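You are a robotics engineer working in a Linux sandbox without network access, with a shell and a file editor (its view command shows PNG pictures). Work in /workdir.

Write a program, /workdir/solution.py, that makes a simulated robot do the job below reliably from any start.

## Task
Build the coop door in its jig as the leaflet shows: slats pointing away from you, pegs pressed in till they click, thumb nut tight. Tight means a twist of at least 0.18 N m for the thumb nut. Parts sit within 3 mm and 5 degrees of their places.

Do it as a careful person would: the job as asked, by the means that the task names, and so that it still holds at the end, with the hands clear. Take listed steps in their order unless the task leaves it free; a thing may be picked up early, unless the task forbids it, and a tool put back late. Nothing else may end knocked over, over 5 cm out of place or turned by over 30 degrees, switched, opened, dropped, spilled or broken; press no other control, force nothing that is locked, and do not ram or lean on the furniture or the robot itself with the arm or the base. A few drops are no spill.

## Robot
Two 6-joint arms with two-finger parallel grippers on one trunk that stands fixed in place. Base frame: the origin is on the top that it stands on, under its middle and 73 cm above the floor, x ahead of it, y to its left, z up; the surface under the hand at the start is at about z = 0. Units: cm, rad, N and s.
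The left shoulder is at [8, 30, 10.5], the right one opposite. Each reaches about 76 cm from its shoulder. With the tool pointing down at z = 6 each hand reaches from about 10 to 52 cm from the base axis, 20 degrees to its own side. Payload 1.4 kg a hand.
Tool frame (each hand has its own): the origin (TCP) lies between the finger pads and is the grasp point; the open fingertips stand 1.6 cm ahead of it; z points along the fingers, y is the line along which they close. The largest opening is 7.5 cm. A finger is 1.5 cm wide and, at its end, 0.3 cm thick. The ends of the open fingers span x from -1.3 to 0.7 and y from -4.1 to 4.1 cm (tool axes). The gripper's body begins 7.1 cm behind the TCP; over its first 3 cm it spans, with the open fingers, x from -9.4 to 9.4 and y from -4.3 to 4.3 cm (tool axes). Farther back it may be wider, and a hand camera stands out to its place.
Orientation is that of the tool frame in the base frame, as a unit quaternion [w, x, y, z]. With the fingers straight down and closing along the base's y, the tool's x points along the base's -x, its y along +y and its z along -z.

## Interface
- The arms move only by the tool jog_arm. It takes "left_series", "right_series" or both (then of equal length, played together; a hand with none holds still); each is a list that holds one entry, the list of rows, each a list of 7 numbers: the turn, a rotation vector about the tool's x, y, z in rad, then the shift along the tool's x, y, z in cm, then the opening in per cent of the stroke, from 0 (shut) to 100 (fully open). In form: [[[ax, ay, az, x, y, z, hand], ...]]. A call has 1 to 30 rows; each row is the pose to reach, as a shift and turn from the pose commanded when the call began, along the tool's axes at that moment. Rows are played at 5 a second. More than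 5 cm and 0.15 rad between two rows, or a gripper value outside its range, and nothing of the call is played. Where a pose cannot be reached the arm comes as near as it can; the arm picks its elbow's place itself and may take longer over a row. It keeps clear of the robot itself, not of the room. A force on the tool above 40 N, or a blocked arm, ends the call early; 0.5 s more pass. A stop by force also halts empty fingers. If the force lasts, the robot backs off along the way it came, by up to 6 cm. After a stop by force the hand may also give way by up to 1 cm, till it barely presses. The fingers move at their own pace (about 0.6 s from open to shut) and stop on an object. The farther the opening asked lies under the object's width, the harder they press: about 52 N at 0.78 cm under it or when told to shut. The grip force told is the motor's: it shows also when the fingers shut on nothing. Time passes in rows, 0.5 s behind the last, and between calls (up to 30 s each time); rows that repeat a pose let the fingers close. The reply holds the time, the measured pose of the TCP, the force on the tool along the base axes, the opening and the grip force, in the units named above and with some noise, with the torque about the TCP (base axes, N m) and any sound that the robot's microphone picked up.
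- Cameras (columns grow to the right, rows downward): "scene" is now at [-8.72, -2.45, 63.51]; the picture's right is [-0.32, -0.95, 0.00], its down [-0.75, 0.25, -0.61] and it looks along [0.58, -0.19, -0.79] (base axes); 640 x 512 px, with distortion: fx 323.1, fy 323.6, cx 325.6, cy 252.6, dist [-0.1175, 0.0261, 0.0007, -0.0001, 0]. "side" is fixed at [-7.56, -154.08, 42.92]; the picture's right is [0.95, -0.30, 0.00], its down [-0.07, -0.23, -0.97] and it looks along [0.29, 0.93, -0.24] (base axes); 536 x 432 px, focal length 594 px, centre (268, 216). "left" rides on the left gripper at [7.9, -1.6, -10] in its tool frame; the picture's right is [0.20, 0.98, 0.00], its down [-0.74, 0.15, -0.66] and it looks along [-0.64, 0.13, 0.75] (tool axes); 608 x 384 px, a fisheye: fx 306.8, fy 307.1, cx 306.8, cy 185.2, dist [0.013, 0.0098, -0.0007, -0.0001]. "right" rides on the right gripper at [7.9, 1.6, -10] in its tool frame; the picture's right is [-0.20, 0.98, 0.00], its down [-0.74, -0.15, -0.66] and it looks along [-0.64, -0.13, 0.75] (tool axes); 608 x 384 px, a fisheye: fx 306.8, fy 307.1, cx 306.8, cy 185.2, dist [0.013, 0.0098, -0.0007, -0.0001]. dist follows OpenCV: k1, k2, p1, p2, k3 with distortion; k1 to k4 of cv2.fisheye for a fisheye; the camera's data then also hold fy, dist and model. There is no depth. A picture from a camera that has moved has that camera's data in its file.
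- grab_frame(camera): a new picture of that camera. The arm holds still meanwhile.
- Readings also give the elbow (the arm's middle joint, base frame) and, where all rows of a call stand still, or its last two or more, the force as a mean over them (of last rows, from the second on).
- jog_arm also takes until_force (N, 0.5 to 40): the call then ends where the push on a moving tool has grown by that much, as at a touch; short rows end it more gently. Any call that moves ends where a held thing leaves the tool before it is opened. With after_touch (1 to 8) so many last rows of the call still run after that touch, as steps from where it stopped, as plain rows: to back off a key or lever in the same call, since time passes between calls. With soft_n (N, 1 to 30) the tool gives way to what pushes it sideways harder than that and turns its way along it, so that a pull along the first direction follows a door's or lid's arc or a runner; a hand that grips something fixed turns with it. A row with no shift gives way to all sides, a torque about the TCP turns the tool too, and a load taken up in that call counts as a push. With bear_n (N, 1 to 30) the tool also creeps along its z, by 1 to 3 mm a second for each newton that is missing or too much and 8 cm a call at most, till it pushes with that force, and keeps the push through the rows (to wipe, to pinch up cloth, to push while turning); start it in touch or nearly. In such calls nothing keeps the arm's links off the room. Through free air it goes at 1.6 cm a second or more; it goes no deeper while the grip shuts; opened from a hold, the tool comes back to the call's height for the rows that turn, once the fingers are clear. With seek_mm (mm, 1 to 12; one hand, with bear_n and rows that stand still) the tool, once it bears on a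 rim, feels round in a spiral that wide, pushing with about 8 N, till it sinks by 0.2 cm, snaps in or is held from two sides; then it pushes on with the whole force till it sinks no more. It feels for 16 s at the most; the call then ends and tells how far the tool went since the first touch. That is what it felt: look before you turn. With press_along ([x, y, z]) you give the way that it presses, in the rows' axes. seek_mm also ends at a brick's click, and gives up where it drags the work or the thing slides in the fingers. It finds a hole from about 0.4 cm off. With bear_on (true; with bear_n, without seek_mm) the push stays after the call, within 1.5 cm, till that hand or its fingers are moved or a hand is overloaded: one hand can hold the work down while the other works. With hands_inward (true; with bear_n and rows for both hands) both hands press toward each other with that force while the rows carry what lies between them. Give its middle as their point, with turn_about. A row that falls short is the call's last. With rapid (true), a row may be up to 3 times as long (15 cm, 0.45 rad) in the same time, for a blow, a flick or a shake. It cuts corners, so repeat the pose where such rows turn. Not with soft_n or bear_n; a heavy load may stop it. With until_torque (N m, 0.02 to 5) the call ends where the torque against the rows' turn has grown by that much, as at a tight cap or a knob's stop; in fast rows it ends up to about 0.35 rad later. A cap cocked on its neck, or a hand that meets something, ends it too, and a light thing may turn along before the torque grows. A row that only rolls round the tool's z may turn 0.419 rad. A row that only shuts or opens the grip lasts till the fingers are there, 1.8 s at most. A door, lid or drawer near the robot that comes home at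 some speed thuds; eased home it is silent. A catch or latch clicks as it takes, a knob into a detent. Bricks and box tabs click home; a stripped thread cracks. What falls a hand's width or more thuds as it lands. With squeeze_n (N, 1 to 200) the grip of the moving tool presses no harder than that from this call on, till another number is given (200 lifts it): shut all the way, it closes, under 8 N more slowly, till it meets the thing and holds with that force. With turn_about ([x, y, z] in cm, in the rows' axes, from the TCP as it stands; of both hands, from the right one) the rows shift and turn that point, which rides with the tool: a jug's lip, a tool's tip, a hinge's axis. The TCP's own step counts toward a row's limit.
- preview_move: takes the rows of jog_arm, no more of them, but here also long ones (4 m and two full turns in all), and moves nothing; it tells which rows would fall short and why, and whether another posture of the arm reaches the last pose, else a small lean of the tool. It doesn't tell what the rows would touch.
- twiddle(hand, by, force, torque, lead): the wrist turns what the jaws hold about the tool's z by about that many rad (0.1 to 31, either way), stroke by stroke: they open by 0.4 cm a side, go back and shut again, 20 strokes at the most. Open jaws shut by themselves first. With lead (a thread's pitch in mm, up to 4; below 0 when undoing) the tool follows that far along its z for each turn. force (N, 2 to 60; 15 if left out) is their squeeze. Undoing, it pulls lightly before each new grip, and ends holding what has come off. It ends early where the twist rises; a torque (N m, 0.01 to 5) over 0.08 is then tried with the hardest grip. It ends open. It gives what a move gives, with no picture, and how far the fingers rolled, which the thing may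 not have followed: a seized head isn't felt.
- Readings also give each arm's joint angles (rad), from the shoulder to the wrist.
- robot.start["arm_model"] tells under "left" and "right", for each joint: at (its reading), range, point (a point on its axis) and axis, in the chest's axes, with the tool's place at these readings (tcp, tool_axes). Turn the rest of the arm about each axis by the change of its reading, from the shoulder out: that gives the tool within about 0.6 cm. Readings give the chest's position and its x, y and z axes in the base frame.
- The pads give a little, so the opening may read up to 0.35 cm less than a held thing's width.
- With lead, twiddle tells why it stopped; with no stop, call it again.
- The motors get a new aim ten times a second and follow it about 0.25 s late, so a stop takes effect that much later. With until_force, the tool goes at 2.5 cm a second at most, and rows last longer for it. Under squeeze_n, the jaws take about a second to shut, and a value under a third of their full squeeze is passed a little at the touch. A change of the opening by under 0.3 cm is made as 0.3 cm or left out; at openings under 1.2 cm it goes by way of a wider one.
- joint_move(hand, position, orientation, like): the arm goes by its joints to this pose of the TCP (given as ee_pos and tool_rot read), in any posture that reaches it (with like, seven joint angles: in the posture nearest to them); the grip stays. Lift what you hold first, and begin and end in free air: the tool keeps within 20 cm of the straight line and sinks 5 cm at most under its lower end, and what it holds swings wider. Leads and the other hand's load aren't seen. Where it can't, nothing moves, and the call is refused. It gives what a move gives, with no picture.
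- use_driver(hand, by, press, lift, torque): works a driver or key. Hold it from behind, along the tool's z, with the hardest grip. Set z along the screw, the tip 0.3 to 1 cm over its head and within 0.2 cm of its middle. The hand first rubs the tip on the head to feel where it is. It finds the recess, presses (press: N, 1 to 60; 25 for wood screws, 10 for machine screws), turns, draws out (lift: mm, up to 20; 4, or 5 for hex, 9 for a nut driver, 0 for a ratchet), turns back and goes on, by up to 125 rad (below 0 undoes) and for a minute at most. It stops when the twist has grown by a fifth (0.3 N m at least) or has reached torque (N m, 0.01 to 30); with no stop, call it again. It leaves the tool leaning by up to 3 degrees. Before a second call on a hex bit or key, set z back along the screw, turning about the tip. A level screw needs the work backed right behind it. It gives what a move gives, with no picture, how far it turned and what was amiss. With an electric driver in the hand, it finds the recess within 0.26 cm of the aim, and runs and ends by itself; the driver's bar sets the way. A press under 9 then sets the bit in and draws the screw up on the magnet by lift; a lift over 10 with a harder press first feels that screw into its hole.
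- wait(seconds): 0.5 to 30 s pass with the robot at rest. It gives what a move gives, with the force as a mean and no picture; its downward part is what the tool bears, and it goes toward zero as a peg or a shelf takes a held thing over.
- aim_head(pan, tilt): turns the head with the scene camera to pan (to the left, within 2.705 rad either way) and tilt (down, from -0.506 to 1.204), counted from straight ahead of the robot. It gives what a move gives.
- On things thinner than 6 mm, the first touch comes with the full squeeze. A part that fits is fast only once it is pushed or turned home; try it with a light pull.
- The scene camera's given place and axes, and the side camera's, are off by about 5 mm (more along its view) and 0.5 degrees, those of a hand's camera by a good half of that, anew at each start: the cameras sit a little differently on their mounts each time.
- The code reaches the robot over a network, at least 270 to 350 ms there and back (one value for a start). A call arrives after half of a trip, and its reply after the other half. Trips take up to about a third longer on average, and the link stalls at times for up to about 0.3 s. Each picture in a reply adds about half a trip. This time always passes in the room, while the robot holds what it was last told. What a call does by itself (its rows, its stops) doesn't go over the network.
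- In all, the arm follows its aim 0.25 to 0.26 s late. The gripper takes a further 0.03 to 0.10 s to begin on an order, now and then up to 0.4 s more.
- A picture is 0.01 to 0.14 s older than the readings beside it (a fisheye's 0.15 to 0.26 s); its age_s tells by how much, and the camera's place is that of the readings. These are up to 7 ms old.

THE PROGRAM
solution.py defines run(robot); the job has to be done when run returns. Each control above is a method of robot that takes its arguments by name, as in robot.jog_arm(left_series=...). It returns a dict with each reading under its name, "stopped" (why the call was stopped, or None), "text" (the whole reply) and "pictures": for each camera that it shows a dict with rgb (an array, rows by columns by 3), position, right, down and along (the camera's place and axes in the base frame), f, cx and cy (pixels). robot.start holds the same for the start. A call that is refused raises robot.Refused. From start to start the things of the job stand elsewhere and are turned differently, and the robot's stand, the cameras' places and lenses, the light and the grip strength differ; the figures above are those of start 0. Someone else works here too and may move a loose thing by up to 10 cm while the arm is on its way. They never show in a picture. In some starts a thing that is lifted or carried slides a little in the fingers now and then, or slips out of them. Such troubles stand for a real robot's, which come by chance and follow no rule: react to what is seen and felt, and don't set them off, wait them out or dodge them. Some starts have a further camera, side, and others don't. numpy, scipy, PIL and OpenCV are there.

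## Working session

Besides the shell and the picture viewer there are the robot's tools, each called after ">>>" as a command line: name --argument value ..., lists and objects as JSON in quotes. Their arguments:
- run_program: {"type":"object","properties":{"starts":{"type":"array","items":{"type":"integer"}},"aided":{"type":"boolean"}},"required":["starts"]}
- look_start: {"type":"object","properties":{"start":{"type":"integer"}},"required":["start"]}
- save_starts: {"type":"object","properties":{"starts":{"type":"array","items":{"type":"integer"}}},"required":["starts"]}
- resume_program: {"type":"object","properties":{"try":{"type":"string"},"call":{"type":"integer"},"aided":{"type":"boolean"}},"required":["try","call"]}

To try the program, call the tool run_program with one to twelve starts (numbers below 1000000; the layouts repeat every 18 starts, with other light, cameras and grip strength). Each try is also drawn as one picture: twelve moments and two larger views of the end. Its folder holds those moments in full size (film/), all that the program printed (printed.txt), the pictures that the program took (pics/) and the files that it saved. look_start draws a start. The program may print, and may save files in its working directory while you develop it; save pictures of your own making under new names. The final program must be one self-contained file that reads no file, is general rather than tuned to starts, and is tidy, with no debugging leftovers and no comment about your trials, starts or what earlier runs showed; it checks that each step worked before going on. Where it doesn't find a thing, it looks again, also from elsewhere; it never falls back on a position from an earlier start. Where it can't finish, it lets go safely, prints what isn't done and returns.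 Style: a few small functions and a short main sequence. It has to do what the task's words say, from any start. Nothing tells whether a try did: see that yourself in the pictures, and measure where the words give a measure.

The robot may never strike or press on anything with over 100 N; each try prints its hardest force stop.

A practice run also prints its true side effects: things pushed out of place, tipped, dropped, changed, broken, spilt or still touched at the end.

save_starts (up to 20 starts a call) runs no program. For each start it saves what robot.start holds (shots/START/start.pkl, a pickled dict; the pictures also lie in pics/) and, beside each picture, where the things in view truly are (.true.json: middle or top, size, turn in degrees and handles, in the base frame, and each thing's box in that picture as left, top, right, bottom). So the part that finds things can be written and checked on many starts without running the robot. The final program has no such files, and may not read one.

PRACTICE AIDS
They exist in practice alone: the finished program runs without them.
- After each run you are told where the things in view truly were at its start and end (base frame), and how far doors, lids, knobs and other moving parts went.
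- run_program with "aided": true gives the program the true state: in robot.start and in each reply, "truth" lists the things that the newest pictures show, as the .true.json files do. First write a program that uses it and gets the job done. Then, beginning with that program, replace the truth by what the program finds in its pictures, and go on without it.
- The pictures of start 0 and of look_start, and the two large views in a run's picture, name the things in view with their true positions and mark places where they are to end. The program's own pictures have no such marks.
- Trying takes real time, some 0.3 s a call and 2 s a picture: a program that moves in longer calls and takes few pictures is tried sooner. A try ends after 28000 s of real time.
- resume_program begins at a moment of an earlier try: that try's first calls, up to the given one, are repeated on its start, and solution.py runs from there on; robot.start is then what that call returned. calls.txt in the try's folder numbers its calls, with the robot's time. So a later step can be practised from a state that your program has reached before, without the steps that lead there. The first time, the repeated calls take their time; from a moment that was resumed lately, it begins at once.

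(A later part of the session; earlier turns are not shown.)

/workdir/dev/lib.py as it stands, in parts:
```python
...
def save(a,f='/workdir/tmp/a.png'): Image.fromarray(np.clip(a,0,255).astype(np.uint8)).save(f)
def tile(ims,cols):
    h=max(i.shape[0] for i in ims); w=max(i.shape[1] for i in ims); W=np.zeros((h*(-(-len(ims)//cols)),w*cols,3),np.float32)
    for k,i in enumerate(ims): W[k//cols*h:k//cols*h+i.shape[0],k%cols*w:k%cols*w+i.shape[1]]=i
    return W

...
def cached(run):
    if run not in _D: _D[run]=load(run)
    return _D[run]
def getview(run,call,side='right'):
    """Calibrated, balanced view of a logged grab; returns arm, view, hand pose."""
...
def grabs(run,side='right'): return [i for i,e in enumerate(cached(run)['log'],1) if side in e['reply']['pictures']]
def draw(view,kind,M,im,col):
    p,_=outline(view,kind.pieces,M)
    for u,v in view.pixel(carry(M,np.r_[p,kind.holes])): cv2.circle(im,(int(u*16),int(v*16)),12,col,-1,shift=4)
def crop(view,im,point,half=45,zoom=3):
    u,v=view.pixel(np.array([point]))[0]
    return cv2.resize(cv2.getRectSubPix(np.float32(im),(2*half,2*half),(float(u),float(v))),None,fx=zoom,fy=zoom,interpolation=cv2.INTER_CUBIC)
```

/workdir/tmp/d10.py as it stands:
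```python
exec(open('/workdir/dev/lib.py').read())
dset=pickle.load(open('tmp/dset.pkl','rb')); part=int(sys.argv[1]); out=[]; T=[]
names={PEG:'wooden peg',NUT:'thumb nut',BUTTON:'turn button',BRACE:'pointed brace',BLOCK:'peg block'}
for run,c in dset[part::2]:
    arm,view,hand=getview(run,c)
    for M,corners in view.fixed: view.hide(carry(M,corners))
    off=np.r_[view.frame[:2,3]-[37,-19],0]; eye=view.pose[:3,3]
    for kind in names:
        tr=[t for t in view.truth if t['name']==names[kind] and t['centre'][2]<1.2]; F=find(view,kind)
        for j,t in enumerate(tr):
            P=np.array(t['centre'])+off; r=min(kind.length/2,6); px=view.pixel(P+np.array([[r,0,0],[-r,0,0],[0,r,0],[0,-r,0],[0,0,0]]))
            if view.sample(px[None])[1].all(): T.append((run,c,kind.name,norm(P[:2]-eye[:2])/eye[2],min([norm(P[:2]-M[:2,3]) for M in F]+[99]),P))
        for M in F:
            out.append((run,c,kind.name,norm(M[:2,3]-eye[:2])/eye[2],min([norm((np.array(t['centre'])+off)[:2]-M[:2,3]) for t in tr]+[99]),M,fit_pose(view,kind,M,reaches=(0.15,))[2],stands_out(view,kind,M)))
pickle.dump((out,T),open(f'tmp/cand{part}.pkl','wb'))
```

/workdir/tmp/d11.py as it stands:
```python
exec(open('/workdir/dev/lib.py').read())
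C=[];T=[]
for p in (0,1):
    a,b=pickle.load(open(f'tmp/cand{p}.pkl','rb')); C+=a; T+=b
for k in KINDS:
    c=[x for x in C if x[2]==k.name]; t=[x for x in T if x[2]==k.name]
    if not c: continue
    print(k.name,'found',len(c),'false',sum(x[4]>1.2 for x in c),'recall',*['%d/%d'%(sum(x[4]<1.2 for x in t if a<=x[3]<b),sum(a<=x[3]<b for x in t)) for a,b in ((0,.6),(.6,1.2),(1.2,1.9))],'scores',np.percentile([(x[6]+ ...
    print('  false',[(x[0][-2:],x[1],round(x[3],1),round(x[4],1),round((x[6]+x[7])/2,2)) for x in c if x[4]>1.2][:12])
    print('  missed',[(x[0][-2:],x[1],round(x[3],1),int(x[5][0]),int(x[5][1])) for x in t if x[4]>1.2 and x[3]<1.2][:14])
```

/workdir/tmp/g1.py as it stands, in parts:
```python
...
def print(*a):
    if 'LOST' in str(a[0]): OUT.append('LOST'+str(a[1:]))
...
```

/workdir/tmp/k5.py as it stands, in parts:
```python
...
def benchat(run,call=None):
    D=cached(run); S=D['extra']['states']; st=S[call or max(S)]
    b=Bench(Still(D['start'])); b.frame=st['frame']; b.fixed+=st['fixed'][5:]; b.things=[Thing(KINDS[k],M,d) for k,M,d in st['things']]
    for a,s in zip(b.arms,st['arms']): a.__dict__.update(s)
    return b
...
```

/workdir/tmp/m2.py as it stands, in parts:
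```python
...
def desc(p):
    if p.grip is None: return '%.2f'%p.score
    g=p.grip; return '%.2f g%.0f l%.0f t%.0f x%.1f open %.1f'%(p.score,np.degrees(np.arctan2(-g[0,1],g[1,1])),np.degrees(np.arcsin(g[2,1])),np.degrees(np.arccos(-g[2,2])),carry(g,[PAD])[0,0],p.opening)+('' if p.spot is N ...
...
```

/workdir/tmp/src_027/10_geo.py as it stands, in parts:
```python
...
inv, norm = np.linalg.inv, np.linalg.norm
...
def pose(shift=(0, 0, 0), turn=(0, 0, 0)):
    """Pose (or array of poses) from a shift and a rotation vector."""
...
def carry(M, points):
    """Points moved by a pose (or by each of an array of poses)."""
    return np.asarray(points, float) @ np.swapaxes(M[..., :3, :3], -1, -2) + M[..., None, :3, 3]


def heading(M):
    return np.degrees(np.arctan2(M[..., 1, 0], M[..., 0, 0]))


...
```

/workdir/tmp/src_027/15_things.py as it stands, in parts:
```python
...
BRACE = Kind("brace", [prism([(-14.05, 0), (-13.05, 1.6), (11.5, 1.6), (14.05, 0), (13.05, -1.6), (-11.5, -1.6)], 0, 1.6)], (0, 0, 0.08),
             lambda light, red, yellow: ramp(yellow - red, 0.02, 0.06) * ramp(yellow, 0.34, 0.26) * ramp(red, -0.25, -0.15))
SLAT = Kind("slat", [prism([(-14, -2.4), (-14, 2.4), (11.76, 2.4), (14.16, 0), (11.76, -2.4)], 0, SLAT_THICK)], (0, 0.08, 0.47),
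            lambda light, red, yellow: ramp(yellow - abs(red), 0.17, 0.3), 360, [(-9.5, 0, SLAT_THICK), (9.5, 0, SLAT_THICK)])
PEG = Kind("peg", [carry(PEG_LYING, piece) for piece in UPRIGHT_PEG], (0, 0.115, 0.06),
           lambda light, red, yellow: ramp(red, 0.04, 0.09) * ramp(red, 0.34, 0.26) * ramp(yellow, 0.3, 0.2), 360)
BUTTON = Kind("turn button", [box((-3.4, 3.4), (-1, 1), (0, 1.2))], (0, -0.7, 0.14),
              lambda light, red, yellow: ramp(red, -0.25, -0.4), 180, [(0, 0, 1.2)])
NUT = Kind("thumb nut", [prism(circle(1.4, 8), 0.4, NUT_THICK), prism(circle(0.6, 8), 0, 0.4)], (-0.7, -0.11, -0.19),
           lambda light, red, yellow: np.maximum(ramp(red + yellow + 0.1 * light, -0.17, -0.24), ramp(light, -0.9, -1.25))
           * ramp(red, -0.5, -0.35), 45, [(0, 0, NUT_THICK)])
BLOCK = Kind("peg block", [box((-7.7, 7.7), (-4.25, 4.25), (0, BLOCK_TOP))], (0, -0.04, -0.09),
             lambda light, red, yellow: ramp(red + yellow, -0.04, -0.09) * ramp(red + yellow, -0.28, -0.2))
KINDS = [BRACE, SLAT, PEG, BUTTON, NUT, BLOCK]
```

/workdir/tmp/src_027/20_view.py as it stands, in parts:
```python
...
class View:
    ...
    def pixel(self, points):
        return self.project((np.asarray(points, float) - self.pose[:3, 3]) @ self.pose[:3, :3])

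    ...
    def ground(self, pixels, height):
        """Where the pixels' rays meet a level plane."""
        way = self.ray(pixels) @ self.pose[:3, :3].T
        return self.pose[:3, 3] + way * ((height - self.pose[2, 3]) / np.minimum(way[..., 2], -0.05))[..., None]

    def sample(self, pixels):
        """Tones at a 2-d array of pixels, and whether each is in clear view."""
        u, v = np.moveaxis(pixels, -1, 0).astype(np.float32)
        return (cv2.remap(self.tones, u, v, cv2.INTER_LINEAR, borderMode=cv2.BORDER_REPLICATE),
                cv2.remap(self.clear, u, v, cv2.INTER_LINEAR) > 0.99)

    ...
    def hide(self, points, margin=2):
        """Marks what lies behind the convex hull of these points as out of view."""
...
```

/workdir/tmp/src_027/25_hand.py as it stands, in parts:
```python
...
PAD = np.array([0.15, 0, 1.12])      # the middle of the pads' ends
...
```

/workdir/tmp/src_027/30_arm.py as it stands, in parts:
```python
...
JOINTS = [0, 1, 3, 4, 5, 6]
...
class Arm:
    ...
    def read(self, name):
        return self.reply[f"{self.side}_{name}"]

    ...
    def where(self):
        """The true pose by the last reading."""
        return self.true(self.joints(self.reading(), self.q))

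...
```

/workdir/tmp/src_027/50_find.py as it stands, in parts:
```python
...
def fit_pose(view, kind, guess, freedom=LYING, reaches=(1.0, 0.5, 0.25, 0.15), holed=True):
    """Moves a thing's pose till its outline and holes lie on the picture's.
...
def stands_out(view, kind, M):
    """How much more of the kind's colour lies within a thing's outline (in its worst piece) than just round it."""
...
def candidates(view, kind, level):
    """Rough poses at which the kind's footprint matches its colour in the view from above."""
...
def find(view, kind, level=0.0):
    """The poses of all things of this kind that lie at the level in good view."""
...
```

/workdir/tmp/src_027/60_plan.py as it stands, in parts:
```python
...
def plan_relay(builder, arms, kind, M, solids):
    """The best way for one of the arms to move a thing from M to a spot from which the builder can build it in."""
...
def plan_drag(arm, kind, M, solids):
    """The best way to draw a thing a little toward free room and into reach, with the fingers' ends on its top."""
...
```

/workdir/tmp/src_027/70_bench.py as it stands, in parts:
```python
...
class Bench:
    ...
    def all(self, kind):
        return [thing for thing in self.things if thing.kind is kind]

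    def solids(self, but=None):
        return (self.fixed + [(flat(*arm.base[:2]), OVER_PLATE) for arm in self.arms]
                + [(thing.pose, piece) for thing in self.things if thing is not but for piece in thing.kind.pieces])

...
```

```bash
cd /workdir && export OMP_NUM_THREADS=1 && cat tmp/k5.py | head -20; cat > tmp/q4.py <<'E'
exec(open('/workdir/tmp/m2.py').read().rsplit("if __name__",1)[0])
ims=[]
for run,P,cs in (('027_start32',(27.4,-63.8,0.7),None),('027_start21',(19,-29.3,0.7),(641,648,650,653,660))):
    D=cached(run); S=D['extra']['states']; fr=S[min(S)]['frame']; P=np.array(P)+np.r_[fr[:2,3]-[37,-19],0]; res=[]
    for c in grabs(run):
        if cs and c<600: continue
        arm,view,hand=getview(run,c)
        if view.sample(view.pixel(P[None])[None])[1].all(): res.append((norm(P-view.pose[:3,3]) if not cs else c,c,crop(view,view.rgb,P,60,3)))
    res.sort(key=lambda r:r[0]); print(run,[r[:2] for r in res]); ims+=[r[2] for r in res[:4]]
save(tile(ims,4))
for run,c in (('027_start32',530),('027_start21',639),('027_start21',661)):
    print([(KINDS[a].name,M[:2,3].round(1),round(heading(M))) for a,M,d in cached(run)['extra']['states'][c]['things']], cached(run)['extra']['states'][c]['frame'][:2,3])
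E
python3 tmp/q4.py
```

```text
exec(open('/workdir/dev/lib.py').read())
def benchat(run,call=None):
    D=cached(run); S=D['extra']['states']; st=S[call or max(S)]
    b=Bench(Still(D['start'])); b.frame=st['frame']; b.fixed+=st['fixed'][5:]; b.things=[Thing(KINDS[k],M,d) for k,M,d in st['things']]
    for a,s in zip(b.arms,st['arms']): a.__dict__.update(s)
    return b
def show(b):
    for t in b.things: print('  ',t.kind.name,t.pose[:3,3],round(heading(t.pose)))
if __name__=='__main__':
    for run in sys.argv[1:]:
        print(run,list(cached(run)['extra']['states'])); show(benchat(run))
027_start32 [(np.float64(19.60396464736043), 491), (np.float64(21.32999496583746), 503), (np.float64(21.93439144561804), 64), (np.float64(22.14759087509318), 66), (np.float64(24.365066040209435), 249), (np.float64(24.396261070467908), 56), (np.float64(24.442835890789716), 73), (np.float64(25.37471910627796), 478), (np.float64(26.05549623448344), 393), (np.float64(27.67052667530421), 78), (np.float64(30.97069084282764), 348), (np.float64(33.66476596123), 68), (np.float64(34.46948633895308), 75), (np.float64(35.669343971716984), 54), (np.float64(40.325738724219946), 47), (np.float64(41.62065353728818), 667), (np.float64(41.62066746632088), 668), (np.float64(56.194109761786834), 84), (np.float64(56.852660893364096), 33)]
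027_start21 [(619, 619), (641, 641), (648, 648), (650, 650), (660, 660), (661, 661)]
[('thumb nut', array([ 53.3, -58.8]), -30), ('peg block', array([ 32.7, -63. ]), 85), ('peg', array([ 28.1, -65. ]), -91), ('turn button', array([ 23.1, -45.6]), 104)] [ 37.62 -20.  ]
[('turn button', array([ 53.2, -78.1]), 8), ('peg', array([ 19.3, -27.9]), 84), ('peg', array([ 51.5, -34.4]), 74), ('thumb nut', array([ 46.4, -57.4]), 16), ('turn button', array([ 39.3, -50.1]), 30), ('peg block', array([ 27.9, -55.5]), 90)] [ 36.88 -17.62]
[('turn button', array([ 53.2, -78.1]), 8), ('peg', array([ 51.5, -34.4]), 74), ('thumb nut', array([ 46.4, -57.4]), 16), ('turn button', array([ 39.3, -50.1]), 30), ('peg block', array([ 27.9, -55.5]), 90)] [ 36.88 -17.62]
```

View /workdir/tmp/a.png

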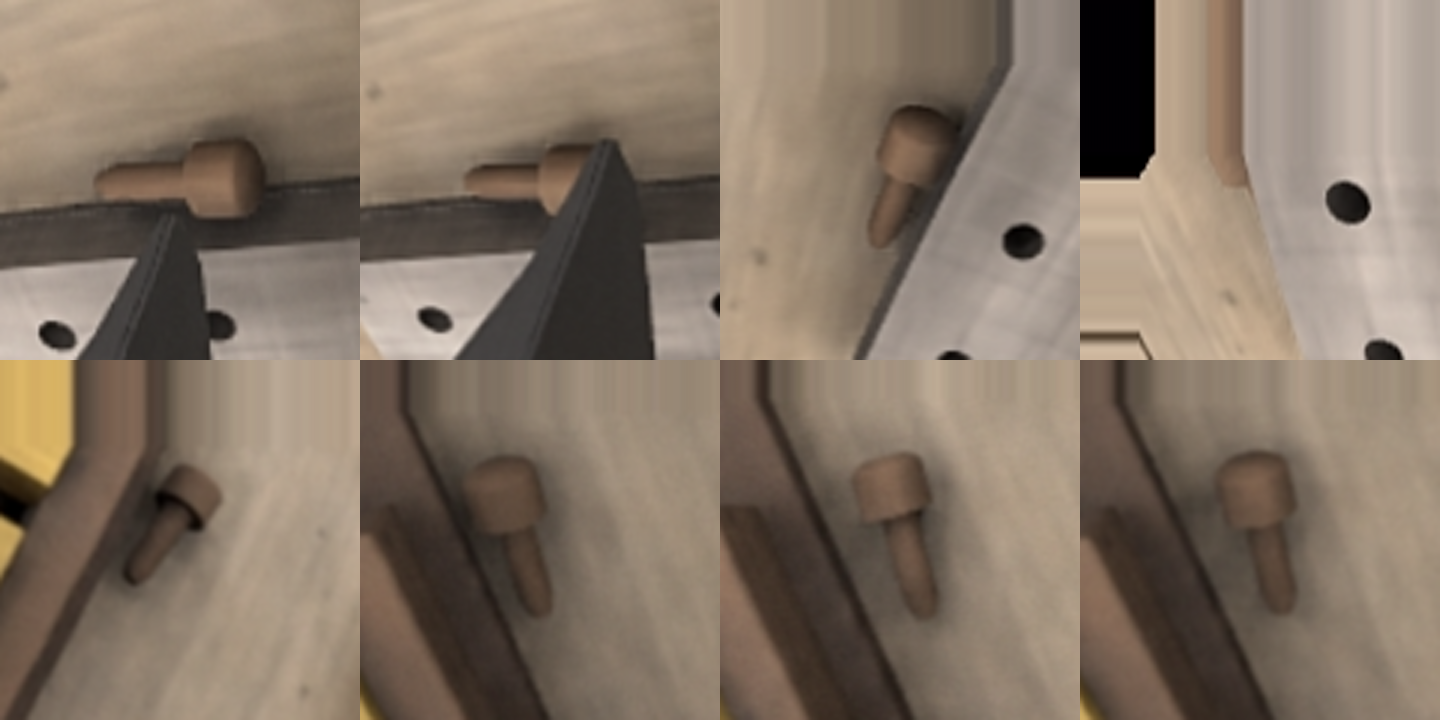

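```bash
cd /workdir && export OMP_NUM_THREADS=1 && cat > tmp/q5.py <<'E'
exec(open('/workdir/tmp/m2.py').read().rsplit("if __name__",1)[0])
run='027_start21'; D=cached(run); b=benchat(run,639); arm=b.right
for i in range(640,661):
    e=D['log'][i-1]; r=e['reply']
    if e['name']=='jog_arm':
        arm.reply=r; arm.q=np.array(arm.read('joint angles'))[JOINTS]; W=arm.where()
        print(i,'pad',carry(W,[PAD])[0],'yaw %.0f tilt %.0f'%(np.degrees(np.arctan2(-W[0,1],W[1,1])),np.degrees(np.arccos(-W[2,2]))),r['right_gripper_width'],r['right_wrist_force'],[(t['centre'],t['yaw']) for t in r['truth'] if 'n peg' in t['name'] and t['centre'][2]<1])
    else:
        a,view,hand=getview(run,i)
        for M,corners in b.fixed: view.hide(carry(M,corners))
        print(i,'look',view.pose[:3,3],[(M[:2,3],round(heading(M))) for M in find(view,PEG)],[(M[:2,3],fit_pose(view,PEG,M)[1:]) for M in candidates(view,PEG,0)],[(t['centre'],t['yaw']) for t in r['truth'] if 'n peg' in t['name'] and t['centre'][2]<1])
        for M in find(view,PEG):
            s=[x for x in b.solids(b.all(PEG)[0])]; print('     | relay',desc(plan_relay(b.right,[b.right],PEG,M,s)),'| drag',desc(plan_drag(b.right,PEG,M,s)))
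run='027_start32'
for c in grabs(run)[:80]:
    a,view,hand=getview(run,c)
    for M,corners in view.fixed: view.hide(carry(M,corners))
    for M in candidates(view,BLOCK,0):
        M,s,g=fit_pose(view,BLOCK,M); 
        if abs(M[0,3]-33)<4 and abs(M[1,3]+63)<5: print(c,M[:2,3],round(heading(M)),'%.2f %.2f %.2f'%(s,g,stands_out(view,BLOCK,M)),'dist %.0f'%norm(M[:3,3]-view.pose[:3,3]))
E
python3 tmp/q5.py
```

```text
640 pad [ 19.73 -25.47   9.01] yaw 80 tilt 0 7.48 [0.5, 0.9, -0.2] [([19.5, -29.4, 0.7], 83.0)]
641 look [ 16.87 -32.72  20.56] [(array([ 19.31, -27.97]), 84)] [(array([ 19.4 , -27.84]), (np.float64(0.6756756756756757), np.float64(1.0)))] [([19.5, -29.4, 0.7], 83.0)]
     | relay -6.29 g180 l20 t28 x-1.3 open 3.1 -> [ 25.1 -41. ] | drag -1.65 g-0 l0 t0 x-1.3 open 0.9 -> [ 16.1 -26.6]
642 pad [ 18.83 -29.15   5.62] yaw 83 tilt 1 0.84 [2.8, 2.0, 2.0] [([19.5, -29.4, 0.7], 83.0)]
643 pad [ 19.21 -29.2    2.63] yaw 84 tilt 0 0.84 [1.2, 0.9, 0.1] [([19.5, -29.4, 0.7], 83.0)]
644 pad [ 19.03 -29.25   1.9 ] yaw 84 tilt 0 0.84 [-0.2, 1.3, 2.3] [([19.3, -29.4, 0.6], 137.0)]
645 pad [ 16.54 -27.89   1.79] yaw 85 tilt 1 0.84 [3.6, -0.7, 1.5] [([18.9, -29.3, 0.6], 159.0)]
646 pad [ 15.89 -27.94   5.63] yaw 84 tilt 0 0.84 [-0.1, -2.5, -1.9] [([18.9, -29.3, 0.6], 159.0)]
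647 pad [ 16.71 -22.19   8.03] yaw 79 tilt 15 7.45 [-0.1, -0.4, -0.7] [([18.9, -29.3, 0.6], 159.0)]
648 look [ 14.53 -26.21  21.16] [(array([ 18.78, -27.85]), 79)] [(array([ 18.6 , -27.93]), (np.float64(1.0), np.float64(1.0)))] [([18.9, -29.3, 0.6], 159.0)]
     | relay -1.99 g-0 l0 t30 x-1.3 open 2.2 -> [ 25.1 -41. ] | drag -1.40 g-0 l0 t15 x-1.3 open 0.9 -> [ 17.4 -24.6]
649 pad [ 19.13 -25.4    9.02] yaw 80 tilt 0 7.45 [0.7, 0.2, -0.2] [([18.9, -29.3, 0.6], 159.0)]
650 look [ 16.28 -32.62  20.58] [(array([ 18.75, -27.85]), 79)] [(array([ 18.6 , -27.98]), (np.float64(1.0), np.float64(1.0)))] [([18.9, -29.3, 0.6], 159.0)]
     | relay -1.66 g-0 l0 t30 x-1.3 open 2.2 -> [ 25.1 -41. ] | drag -1.39 g-0 l0 t15 x-1.3 open 0.9 -> [ 17.4 -24.6]
651 pad [ 18.17 -29.22   6.16] yaw 77 tilt 12 0.99 [1.7, 0.9, 1.4] [([18.9, -29.3, 0.6], 159.0)]
652 pad [ 18.62 -29.02   9.06] yaw 78 tilt 13 0.99 [-1.5, 1.2, -3.0] [([18.9, -29.3, 0.6], 159.0)]
653 pad [ 18.64 -28.82   5.87] yaw 80 tilt 16 0.99 [2.0, 1.1, 0.9] [([18.9, -29.3, 0.6], 159.0)]
654 pad [ 19.05 -28.65   2.8 ] yaw 81 tilt 16 0.99 [1.8, -1.4, 0.5] [([18.9, -29.3, 0.6], 159.0)]
655 pad [ 18.57 -28.84   2.69] yaw 80 tilt 16 0.99 [0.0, -1.9, 0.2] [([18.9, -29.3, 0.6], 159.0)]
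656 pad [ 18.45 -28.99   1.98] yaw 79 tilt 15 0.99 [0.5, 0.9, 1.5] [([18.9, -29.4, 0.7], 163.0)]
657 pad [ 17.14 -25.75   1.96] yaw 80 tilt 16 0.99 [2.3, -2.6, 2.4] [([18.7, -29.2, 0.7], 160.0)]
658 pad [ 17.34 -25.74   5.74] yaw 80 tilt 16 0.99 [0.5, 0.0, -3.1] [([18.7, -29.2, 0.7], 160.0)]
659 pad [ 17.89 -22.11   8.89] yaw 80 tilt 0 7.51 [-1.2, 0.2, -2.5] [([18.7, -29.2, 0.7], 160.0)]
660 look [ 15.07 -29.41  20.42] [] [] [([18.7, -29.2, 0.7], 160.0)]
29 [ 33.1  -65.86] 84 0.60 0.91 0.86 dist 53
47 [ 33.26 -64.61] 85 1.00 0.65 0.83 dist 42
49 [ 33.16 -64.49] 84 0.54 0.80 0.91 dist 32
54 [ 33.16 -64.45] 85 0.55 0.78 0.90 dist 34
56 [ 33.3  -63.37] 84 0.57 1.00 0.79 dist 23
60 [ 33.18 -64.34] 84 0.53 0.89 0.85 dist 37
62 [ 33.37 -63.3 ] 85 0.62 0.65 0.76 dist 21
64 [ 33.31 -63.32] 85 0.66 0.99 0.93 dist 23
66 [ 33.34 -63.31] 85 0.47 1.00 0.79 dist 20
68 [ 33.46 -63.52] 85 0.66 0.84 0.82 dist 36
73 [ 33.28 -63.21] 86 0.47 0.82 0.74 dist 28
75 [ 34.45 -63.62] 76 0.74 0.44 0.76 dist 38
78 [ 33.45 -63.3 ] 84 0.71 0.83 0.80 dist 31
249 [ 33.25 -64.09] 85 0.75 0.94 0.90 dist 25
348 [ 33.32 -63.03] 84 0.49 0.15 0.75 dist 27
393 [ 35.06 -64.47] 70 0.32 0.59 0.80 dist 31
448 [ 33.24 -63.5 ] 85 0.43 0.96 0.92 dist 22
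478 [ 32.73 -63.01] 85 0.72 0.68 0.77 dist 23
491 [ 34.23 -62.89] 77 0.71 0.41 0.63 dist 23
503 [ 34.01 -59.37] 174 0.84 0.15 0.46 dist 24
503 [ 33.04 -63.41] 68 0.79 0.40 0.56 dist 24
541 [ 33.09 -65.38] 84 0.42 0.89 0.84 dist 38
```

```bash
cd /workdir && export OMP_NUM_THREADS=1 && cat tmp/d10a.txt; python3 tmp/d10.py 1 & cd /workdir; cat > tmp/q6.py <<'E'
exec(open('/workdir/tmp/m2.py').read().rsplit("if __name__",1)[0])
names={PEG:'wooden peg',NUT:'thumb nut',BUTTON:'turn button',BRACE:'pointed brace',BLOCK:'peg block',SLAT:'pointed slat'}
ims=[]
for run in sys.argv[1:]:
    D=cached(run); S=D['extra']['states']; seen=[]; last=0
    for call in sorted(S):
        st=S[call]; T=D['log'][call-1]['reply']['truth']; off=st['frame'][:2,3]-[37,-19]
        T=[t for e in D['log'][max(last-1,0):call] for t in e['reply'].get('truth') or []]
        for k,M,d in st['things']:
            kind=KINDS[k]; e=min([norm(M[:2,3]-off-t['centre'][:2]) for t in T if t['name']==names[kind]]+[99])
            if e>2.5 and not any(norm(M[:2,3]-s)<1 for s in seen):
                seen.append(M[:2,3]); src=None
                for c in grabs(run):
                    if last<c<=call:
                        a,view,hand=getview(run,c)
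                        if abs(norm(M[:3,3]-view.pose[:3,3])-d)<0.3: src=c; im=view.rgb.copy(); draw(view,kind,M,im,(255,0,0)); ims.append(crop(view,im,M[:3,3],40,3)); break
                print(run,call,kind.name,M[:2,3],round(heading(M)),'d %.0f'%d,'err %.1f'%e,src)
        last=call
save(tile(ims,5))
E
OMP_NUM_THREADS=1 python3 tmp/q6.py 027_start21 027_start26 027_start34 027_start35 027_start29 027_start32 024_start20 024_start24 024_start25; wait; OMP_NUM_THREADS=1 python3 tmp/d11.py
```

```text
027_start21 117 turn button [ 53.15 -78.14] 8 d 117 err 31.3 None
027_start21 141 peg block [ 27.88 -57.43] 90 d 26 err 99.0 None
027_start21 341 peg [ 51.45 -34.36] 74 d 21 err 7.6 300
027_start21 661 peg block [ 27.94 -55.53] 90 d 23 err 99.0 None
027_start26 148 peg block [ 28.09 -56.5 ] 90 d 27 err 99.0 None
027_start34 134 peg block [ 28.48 -56.93] 90 d 28 err 99.0 None
027_start35 145 peg block [ 29.01 -56.89] 90 d 31 err 99.0 None
027_start29 136 peg block [ 27.28 -56.56] 90 d 27 err 99.0 None
027_start32 136 peg block [ 33.31 -63.32] 85 d 23 err 99.0 None
024_start20 131 peg block [ 29.16 -57.66] 89 d 31 err 99.0 None
024_start24 255 peg block [ 27.56 -56.9 ] 90 d 27 err 99.0 None
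024_start25 124 peg block [ 29.12 -56.95] 91 d 30 err 99.0 None
024_start25 280 peg [ 39.97 -73.56] -43 d 36 err 2.9 255
brace found 55 false 0 recall 0/0 3/3 1/1 scores [0.63 0.68 0.81]
  false []
  missed []
peg found 762 false 1 recall 160/160 204/204 212/215 scores [0.74 0.85 0.93]
  false [('t2', 52, np.float64(1.7), np.float64(1.4), np.float64(0.91))]
  missed []
turn button found 81 false 0 recall 11/11 19/19 31/31 scores [0.74 0.83 0.91]
  false []
  missed []
thumb nut found 67 false 0 recall 11/11 31/31 20/38 scores [0.67 0.75 0.85]
  false []
  missed []
peg block found 65 false 16 recall 0/0 11/18 0/3 scores [0.67 0.69 0.83]
  false [('t1', 29, np.float64(1.8), 99, np.float64(0.88)), ('t1', 1742, np.float64(1.5), 99, np.float64(0.76)), ('t5', 47, np.float64(1.1), 99, np.float64(0.8)), ('t7', 2321, np.float64(1.5), 99, np.float64(0.76)), ('t9', 47, np.float64(1.2), 99, np.float64(0.78)), ('t9', 69, np.float64(1.1), np.float64(1.7), np.float64(0.61)), ('16', 47, np.float64(1.2), 99, np.float64(0.73)), ('17', 47, np.float64(1.2), 99, np.float64(0.77)), ('t2', 47, np.float64(1.2), 99, np.float64(0.78)), ('t2', 81, np.float64(1.8), np.float64(1.5), np.float64(0.75)), ('t1', 47, np.float64(1.2), 99, np.float64(0.76)), ('t1', 88, np.float64(1.3), np.float64(1.5), np.float64(0.94))]
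  missed [('t5', 69, np.float64(1.0), 28, -57), ('t7', 269, np.float64(0.8), 28, -57), ('t9', 69, np.float64(1.0), 26, -57), ('t1', 69, np.float64(1.0), 27, -57), ('t1', 443, np.float64(1.0), 27, -57), ('t1', 818, np.float64(1.2), 27, -57), ('t7', 69, np.float64(1.0), 28, -57)]
```

View /workdir/tmp/a.png

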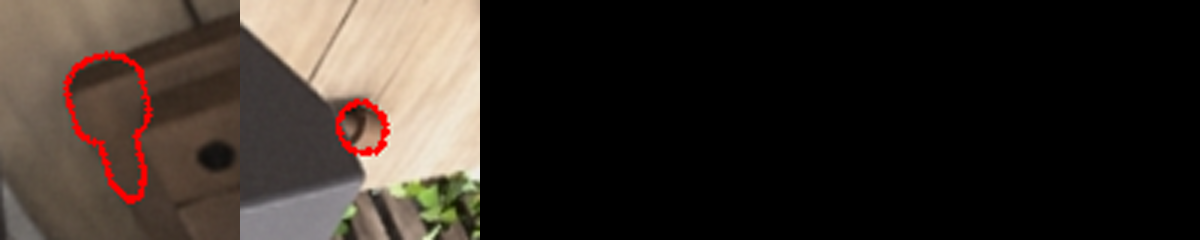

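```bash
cd /workdir && export OMP_NUM_THREADS=1 && cat > tmp/q7.py <<'E'
exec(open('/workdir/dev/lib.py').read())
a,view,hand=getview('027_start21',300)
for M,corners in view.fixed: view.hide(carry(M,corners))
im=view.rgb*1.6; im[...,2]+=60*(1-view.clear)
print(view.pose[:3,3],view.frame[:2,3],heading(view.frame),[(M[:2,3],fit_pose(view,PEG,M)[1:],stands_out(view,PEG,M)) for M in find(view,PEG)], cached('027_start21')['log'][298]['reply']['right_joint angles'])
save(cv2.resize(im,None,fx=1.5,fy=1.5))
E
python3 tmp/q7.py; python3 tmp/s2.py 'peg' 027_start21
```

```text
[ 45.24 -44.86  16.46] [ 36.88 -17.62] 0.0 [(array([ 48.54, -41.27]), (np.float64(1.0), np.float64(0.9866666666666667)), np.float32(0.9321577)), (array([ 51.48, -34.28]), (np.float64(0.5428571428571428), np.float64(0.8421052631578947)), np.float32(0.8167762))] [-0.101, 0.642, 0.0, 1.222, 1.269, 1.588, -1.492]
21 243 peg 1: T250(18,-34,z-0.0,w0.7) T262(25,-41,z-0.1,w1.4) H(0.94,p-0,0.00,-0.16) o(-0.04,-0.13) g-0.04 g0.18 g0.27 g0.07 p-0.1:0.69/7 p1.3:-0.38/14* p1.6:-0.42/20*
21 286 peg 2: T292(56,-46,z0.1,w1.4) T304(49,-41,z0.1,w1.4) T316(48,-42,z0.1,w1.4) H(0.94,p-0,0.00,-0.12) o(-0.00,-0.11) g0.04 g0.35 g0.63 g0.59 g-0.00 p-0.1:0.72/10 p1.3:-0.34/13* p1.6:-0.41/21*
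21 341 peg 3: T348(8,-44,z-0.0,w1.4) T359(13,-51,z0.1,w1.4) H(0.94,p0,0.00,-0.15) o(-0.07,0.00) g-0.02 g0.20 g0.22 g-0.06 p-0.1:0.60/10 p1.3:-0.33/15* p1.6:-0.41/19*
21 385 peg 4: T393(41,-62,z-0.1,w1.4) T405(39,-58,z0.1,w1.4) H(0.94,p-0,0.00,-0.04) o(-0.12,-0.11) g0.04 g0.33 g0.59 g0.81 g0.97 g0.80 g0.85 g0.88 g0.03 p-0.1:0.70/10 p1.6:-0.40/19* p2.0:-0.48/22*
21 440 peg 5: T447(9,-54,z-0.0,w1.4) T460(10,-51,z0.1,w1.4) H(0.94,p0,0.01,-0.13) o(0.03,-0.03) g0.61 g0.12 g0.57 g0.05 g0.46 g0.11 g0.43 g0.08 g0.35 g0.77 g1.09 g1.33 g1.49 g1.06 g0.26 g-0.16 p-0.1:0.35/2 p0.9:-0.75/2 LOST501fit_peg T508(48,-63,z-0.0,w1.4) T520(16,-68,z-0.0,w1.4) T532(15,-66,z-0.1,w1.4) H(0.89,p-0,0.00,-0.11) o(0.05,0.06) g0.12 g0.24 g0.36 g0.58 g-0.03 p-0.1:0.52/12 p0.6:-0.19/14* p0.9:-0.29/21*
21 554 peg 6: T560(27,-43,z0.1,w1.4) T571(28,-43,z-0.0,w1.4) H(0.72,p0,-0.00,-0.07) o(-0.02,-0.04) g0.10 g0.09 g0.22 g0.05 p-0.1:0.44/12 p0.6:-0.21/14* p0.9:-0.33/23*
21 593 peg 7: T602(26,-70,z-0.1,w1.4) T614(20,-67,z0.0,w1.4) H(0.94,p-0,0.00,-0.11) o(-0.07,0.05) g0.07 g0.31 g0.42 g0.53 g-0.03 p-0.1:0.58/13 p0.9:-0.27/22* p1.3:-0.53/24*
21 639 peg 8: TROUBLE
```

View /workdir/tmp/a.png

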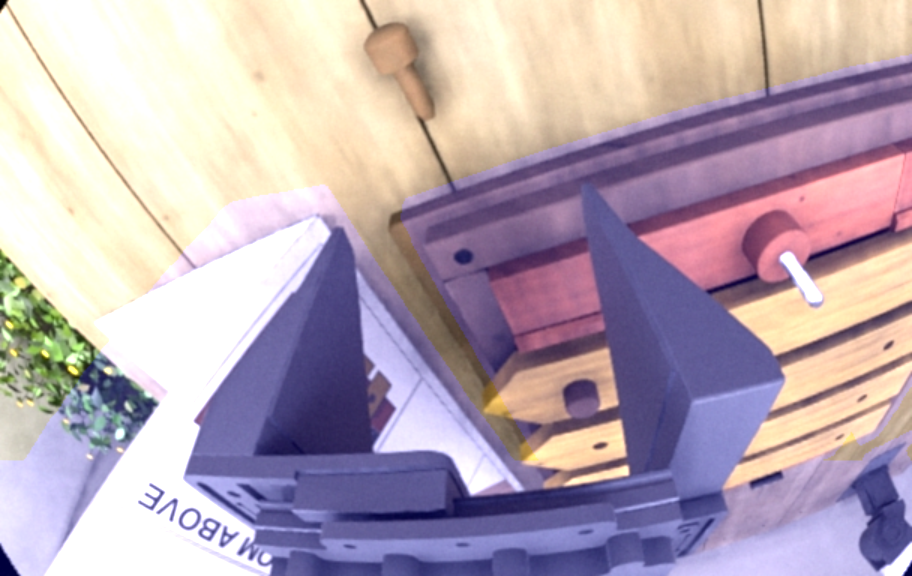

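```bash
cd /workdir && export OMP_NUM_THREADS=1 && cat > tmp/q8.py <<'E'
exec(open('/workdir/dev/lib.py').read())
a,view,hand=getview('027_start21',300)
print(carry(inv(view.frame),view.ground(np.array([[390,228],[410,262],[440,310]])/1.5,1.25)),carry(inv(view.frame),view.ground(np.array([[392,213]])/1.5,0)))
run='027_start21'; D=cached(run)
for i in range(461,503):
    r=D['log'][i-1]['reply']
    if D['log'][i-1]['name']=='grab_frame': print(i,[(t['centre'],t['yaw'],t['tilt']) for t in r['truth'] if 'n peg' in t['name']])
ims=[]
for c in grabs(run):
    if 461<c<506:
        a,view,hand=getview(run,c); ims.append(cv2.resize(view.rgb[:300,120:500]*1.3,None,fx=1.5,fy=1.5))
save(tile(ims,2))
E
python3 tmp/q8.py; awk '/^\[460\]/,/^\[502\]/' runs/027_start21/out.txt | cut -c1-170 | head -60
```

```text
[[ 14.82 -18.37   1.25]
 [ 14.84 -16.45   1.25]
 [ 14.8  -13.3    1.25]] [[ 14.92 -18.31   0.  ]]
464 [([46.5, -9.7, 4.0], 97.0, 0), ([46.5, -15.9, 4.0], 75.0, 0), ([27.1, -31.0, 7.5], -80.0, 1), ([46.5, -22.1, 4.0], 55.0, 0), ([19.5, -29.4, 0.7], 83.0, 79), ([46.5, -28.3, 4.0], 158.0, 0), ([48.0, -64.2, 0.7], -129.0, 79), ([26.3, -71.6, 0.7], 161.0, 79)]
[460]    take peg [  9.96 -51.28   0.  ] -21 off [-0.05 -0.1   0.11] width 1.42
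[464]    hold peg shown 0.42 agreed 0.94 [ 0.    0.   -0.    0.01  0.   -0.13]
[464]    hole [ 0.03 -0.03 -0.  ]
[467]    glide [-0.08  0.53  0.61] [ 0.28  1.89 -0.68] F [-3.0, 1.9, 3.5] [-0.01, -0.03, 0.01] 1.42
[468]    glide [0.28 0.11 0.12] [0.25 0.7  0.46] F [1.3, -2.0, -1.9] [0.04, -0.09, 0.0] 1.42
[471]    glide [-0.06  0.47  0.57] [ 0.51  1.92 -0.79] F [-3.1, 3.7, 2.9] [-0.04, 0.04, 0.03] 1.42
[472]    glide [0.22 0.1  0.05] [0.4  0.54 0.59] F [-3.2, 2.1, -1.6] [0.03, -0.11, 0.0] 1.42
[474]    glide [-0.    0.37  0.46] [ 0.48  1.48 -0.3 ] F [-2.3, 1.0, 5.3] [-0.11, 0.03, -0.01] 1.42
[475]    glide [0.26 0.14 0.11] [0.53 0.52 0.49] F [-0.6, 0.6, -2.5] [0.0, -0.08, -0.02] 1.42
[477]    glide [-0.08  0.41  0.43] [ 0.37  1.55 -0.5 ] F [2.9, -3.6, 3.2] [-0.01, 0.06, 0.01] 1.42
[478]    glide [0.09 0.05 0.08] [0.6  0.52 0.29] F [-0.4, 1.7, -1.4] [0.03, -0.06, -0.05] 1.42
[480]    glide [-0.11  0.28  0.35] [ 0.51  1.03 -0.55] F [-0.8, 0.6, -0.9] [0.09, 0.01, -0.02] 1.42
[481]    glide [0.01 0.53 0.77] [ 0.89  2.5  -0.8 ] F [2.3, -1.3, 4.8] [-0.07, 0.12, 0.0] 1.42
[481]    sink 1.5 0 [-0.62  2.5  -1.03 -0.6  -0.11 -0.76]
[482]    glide [0.01 0.97 1.09] [ 0.97  3.85 -0.79] F [0.6, -1.1, 4.9] [0.08, 0.02, -0.02] 1.42
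[482]    sink 1.9 0 [-0.08  1.85 -1.1  -0.6  -0.1  -0.85]
[483]    glide [0.03 1.1  1.33] [ 1.2   4.58 -1.05] F [0.4, 3.4, 8.0] [-0.01, 0.07, -0.04] 1.42
[483]    sink 2.2 0 [-0.2   1.1  -1.38 -0.28 -0.03 -0.93]
[484]    glide [0.06 1.37 1.49] [ 1.2   5.13 -0.84] F [1.2, -0.2, 9.2] [-0.04, 0.07, 0.03] 1.42
[484]    sink 2.4 0 [ 0.18  0.77 -1.32 -0.34 -0.02 -0.97]
[486]    glide [-0.11  1.03  1.06] [ 0.65  3.58 -1.02] F [2.0, -2.3, 6.7] [-0.07, 0.07, 0.04] 1.42
[486]    sink 2.2 0.4 [-0.26 -1.41 -0.85  0.35 -0.11 -1.19]
[488]    glide [-0.1   0.22  0.26] [ 0.23  0.93 -0.36] F [2.1, -2.7, 2.4] [-0.02, 0.05, -0.03] 1.42
[488]    sink 2.4 0.6 [ 0.49 -2.93 -0.3   0.95  0.15 -2.15]
[489]    glide [-0.   -0.17 -0.16] [ 0.05 -0.62  0.04] F [1.9, -3.6, 2.4] [-0.07, 0.12, 0.01] 1.42
[495]    press -0.8 [-0.06 -0.02  1.  ] [-0.6, 0.0, 2.4]  270 0
[496]    press -0.5 [ 0.03 -0.03  0.65] [0.1, -1.1, 2.5]  270 0
[497]    press -0.1 [-0.01 -0.01  0.35] [-0.6, 0.2, 2.3]  270 0
[498]    press 0.2 [-0.05 -0.03 -0.  ] [0.5, -0.8, 2.7]  270 0
[499]    press 0.6 [ 0.03 -0.03 -0.35] [-0.2, 0.4, 2.2]  270 0
[500]    press 0.9 [ 0.08 -0.   -0.75] [-0.6, 0.1, 1.7]  270 0
[501]    LOST ['    return step(bench, *args)', '  File "solution.py", line 1437, in fit_peg']
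[508]    take peg [ 47.87 -62.85   0.  ] -128 off [-0.02  0.05 -0.04] width 1.42
[520]    take peg [ 16.5  -67.75   0.  ] -176 off [ 0.03  0.02 -0.02] width 1.45
[532]    take peg [ 15.34 -65.78   0.  ] 13 off [-0.02  0.02 -0.12] width 1.45
[536]    hold peg shown 0.41 agreed 0.89 [-0.   -0.    0.    0.   -0.   -0.11]
[536]    hole [ 0.05  0.06 -0.  ]
[538]    glide [-0.04  0.07  0.12] [ 0.06  0.28 -0.15] F [1.2, -1.0, 0.4] [0.03, 0.1, 0.01] 1.45
[539]    glide [0.03 0.19 0.24] [ 0.02  0.7  -0.26] F [1.4, -2.0, 1.1] [-0.02, 0.07, 0.0] 1.42
[539]    sink 1.5 0 [-0.25  0.7  -0.07 -0.21 -0.01 -1.27]
[540]    glide [0.02 0.34 0.36] [ 0.11  1.2  -0.05] F [-1.7, 0.6, 1.3] [0.04, 0.0, -0.07] 1.42
[540]    sink 1.9 0 [ 0.17  0.63 -0.12 -0.2  -0.04 -1.55]
[541]    glide [0.03 0.42 0.58] [ 0.24  1.84 -0.55] F [-1.1, -0.2, 4.3] [-0.02, 0.02, 0.0] 1.42
[541]    sink 2.2 0 [-0.43  0.77 -0.34 -0.14 -0.02 -1.64]
[542]    glide [ 0.03  0.05 -0.03] [-0.25  0.04  0.14] F [-3.9, 3.8, -3.2] [0.08, -0.09, -0.02] 1.42
[547]    press -0.8 [-0.14  0.07  0.94] [0.6, -0.4, 1.7]  270 0
[548]    press -0.5 [-0.15  0.04  0.74] [1.2, -0.9, 9.2]  270 0
[549]    press -0.1 [-0.17  0.03  0.52] [-1.3, -1.2, 12.3]  270 0
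[550]    press 0.2 [-0.12  0.03  0.04] [-1.2, -3.4, 11.9]  270 0
[551]    press 0.6 [-0.14  0.04 -0.19] [-1.1, -2.3, 14.5] snap 270 0
[552]    press 0.9 [-0.17  0.01 -0.29] [-1.0, -4.2, 21.1] snap 270 0
[554] peg 5 [('n peg', [46.5, -9.7, 4.0], 97.0, 0), ('n peg', [46.5, -15.9, 4.0], 75.0, 0), ('n peg', [46.5, -22.1, 4.0], 55.0, 0), ('n peg', [46.5, -28.3, 4.0], 158.0, 0
[554] STEP peg 6
[560]    take peg [ 27.4  -43.41   0.  ] -127 off [ 0.08 -0.06  0.1 ] width 1.42
[571]    take peg [ 27.79 -42.51   0.  ] -30 off [-0.06  0.01 -0.01] width 1.42
[575]    hold peg shown 0.41 agreed 0.72 [-0.    0.   -0.   -0.   -0.   -0.07]
[575]    hole [-0.02 -0.04 -0.  ]
[577]    glide [0.05 0.04 0.1 ] [-0.08  0.07  0.17] F [-0.4, -1.0, -0.2] [0.02, -0.03, -0.01] 1.42
[578]    glide [0.07 0.02 0.09] [-0.03  0.1   0.25] F [-0.4, -0.4, -0.2] [0.0, -0.05, 0.01] 1.42
[578]    sink 1.5 0 [ 0.24  0.1   0.07 -0.05 -0.05 -1.41]
```

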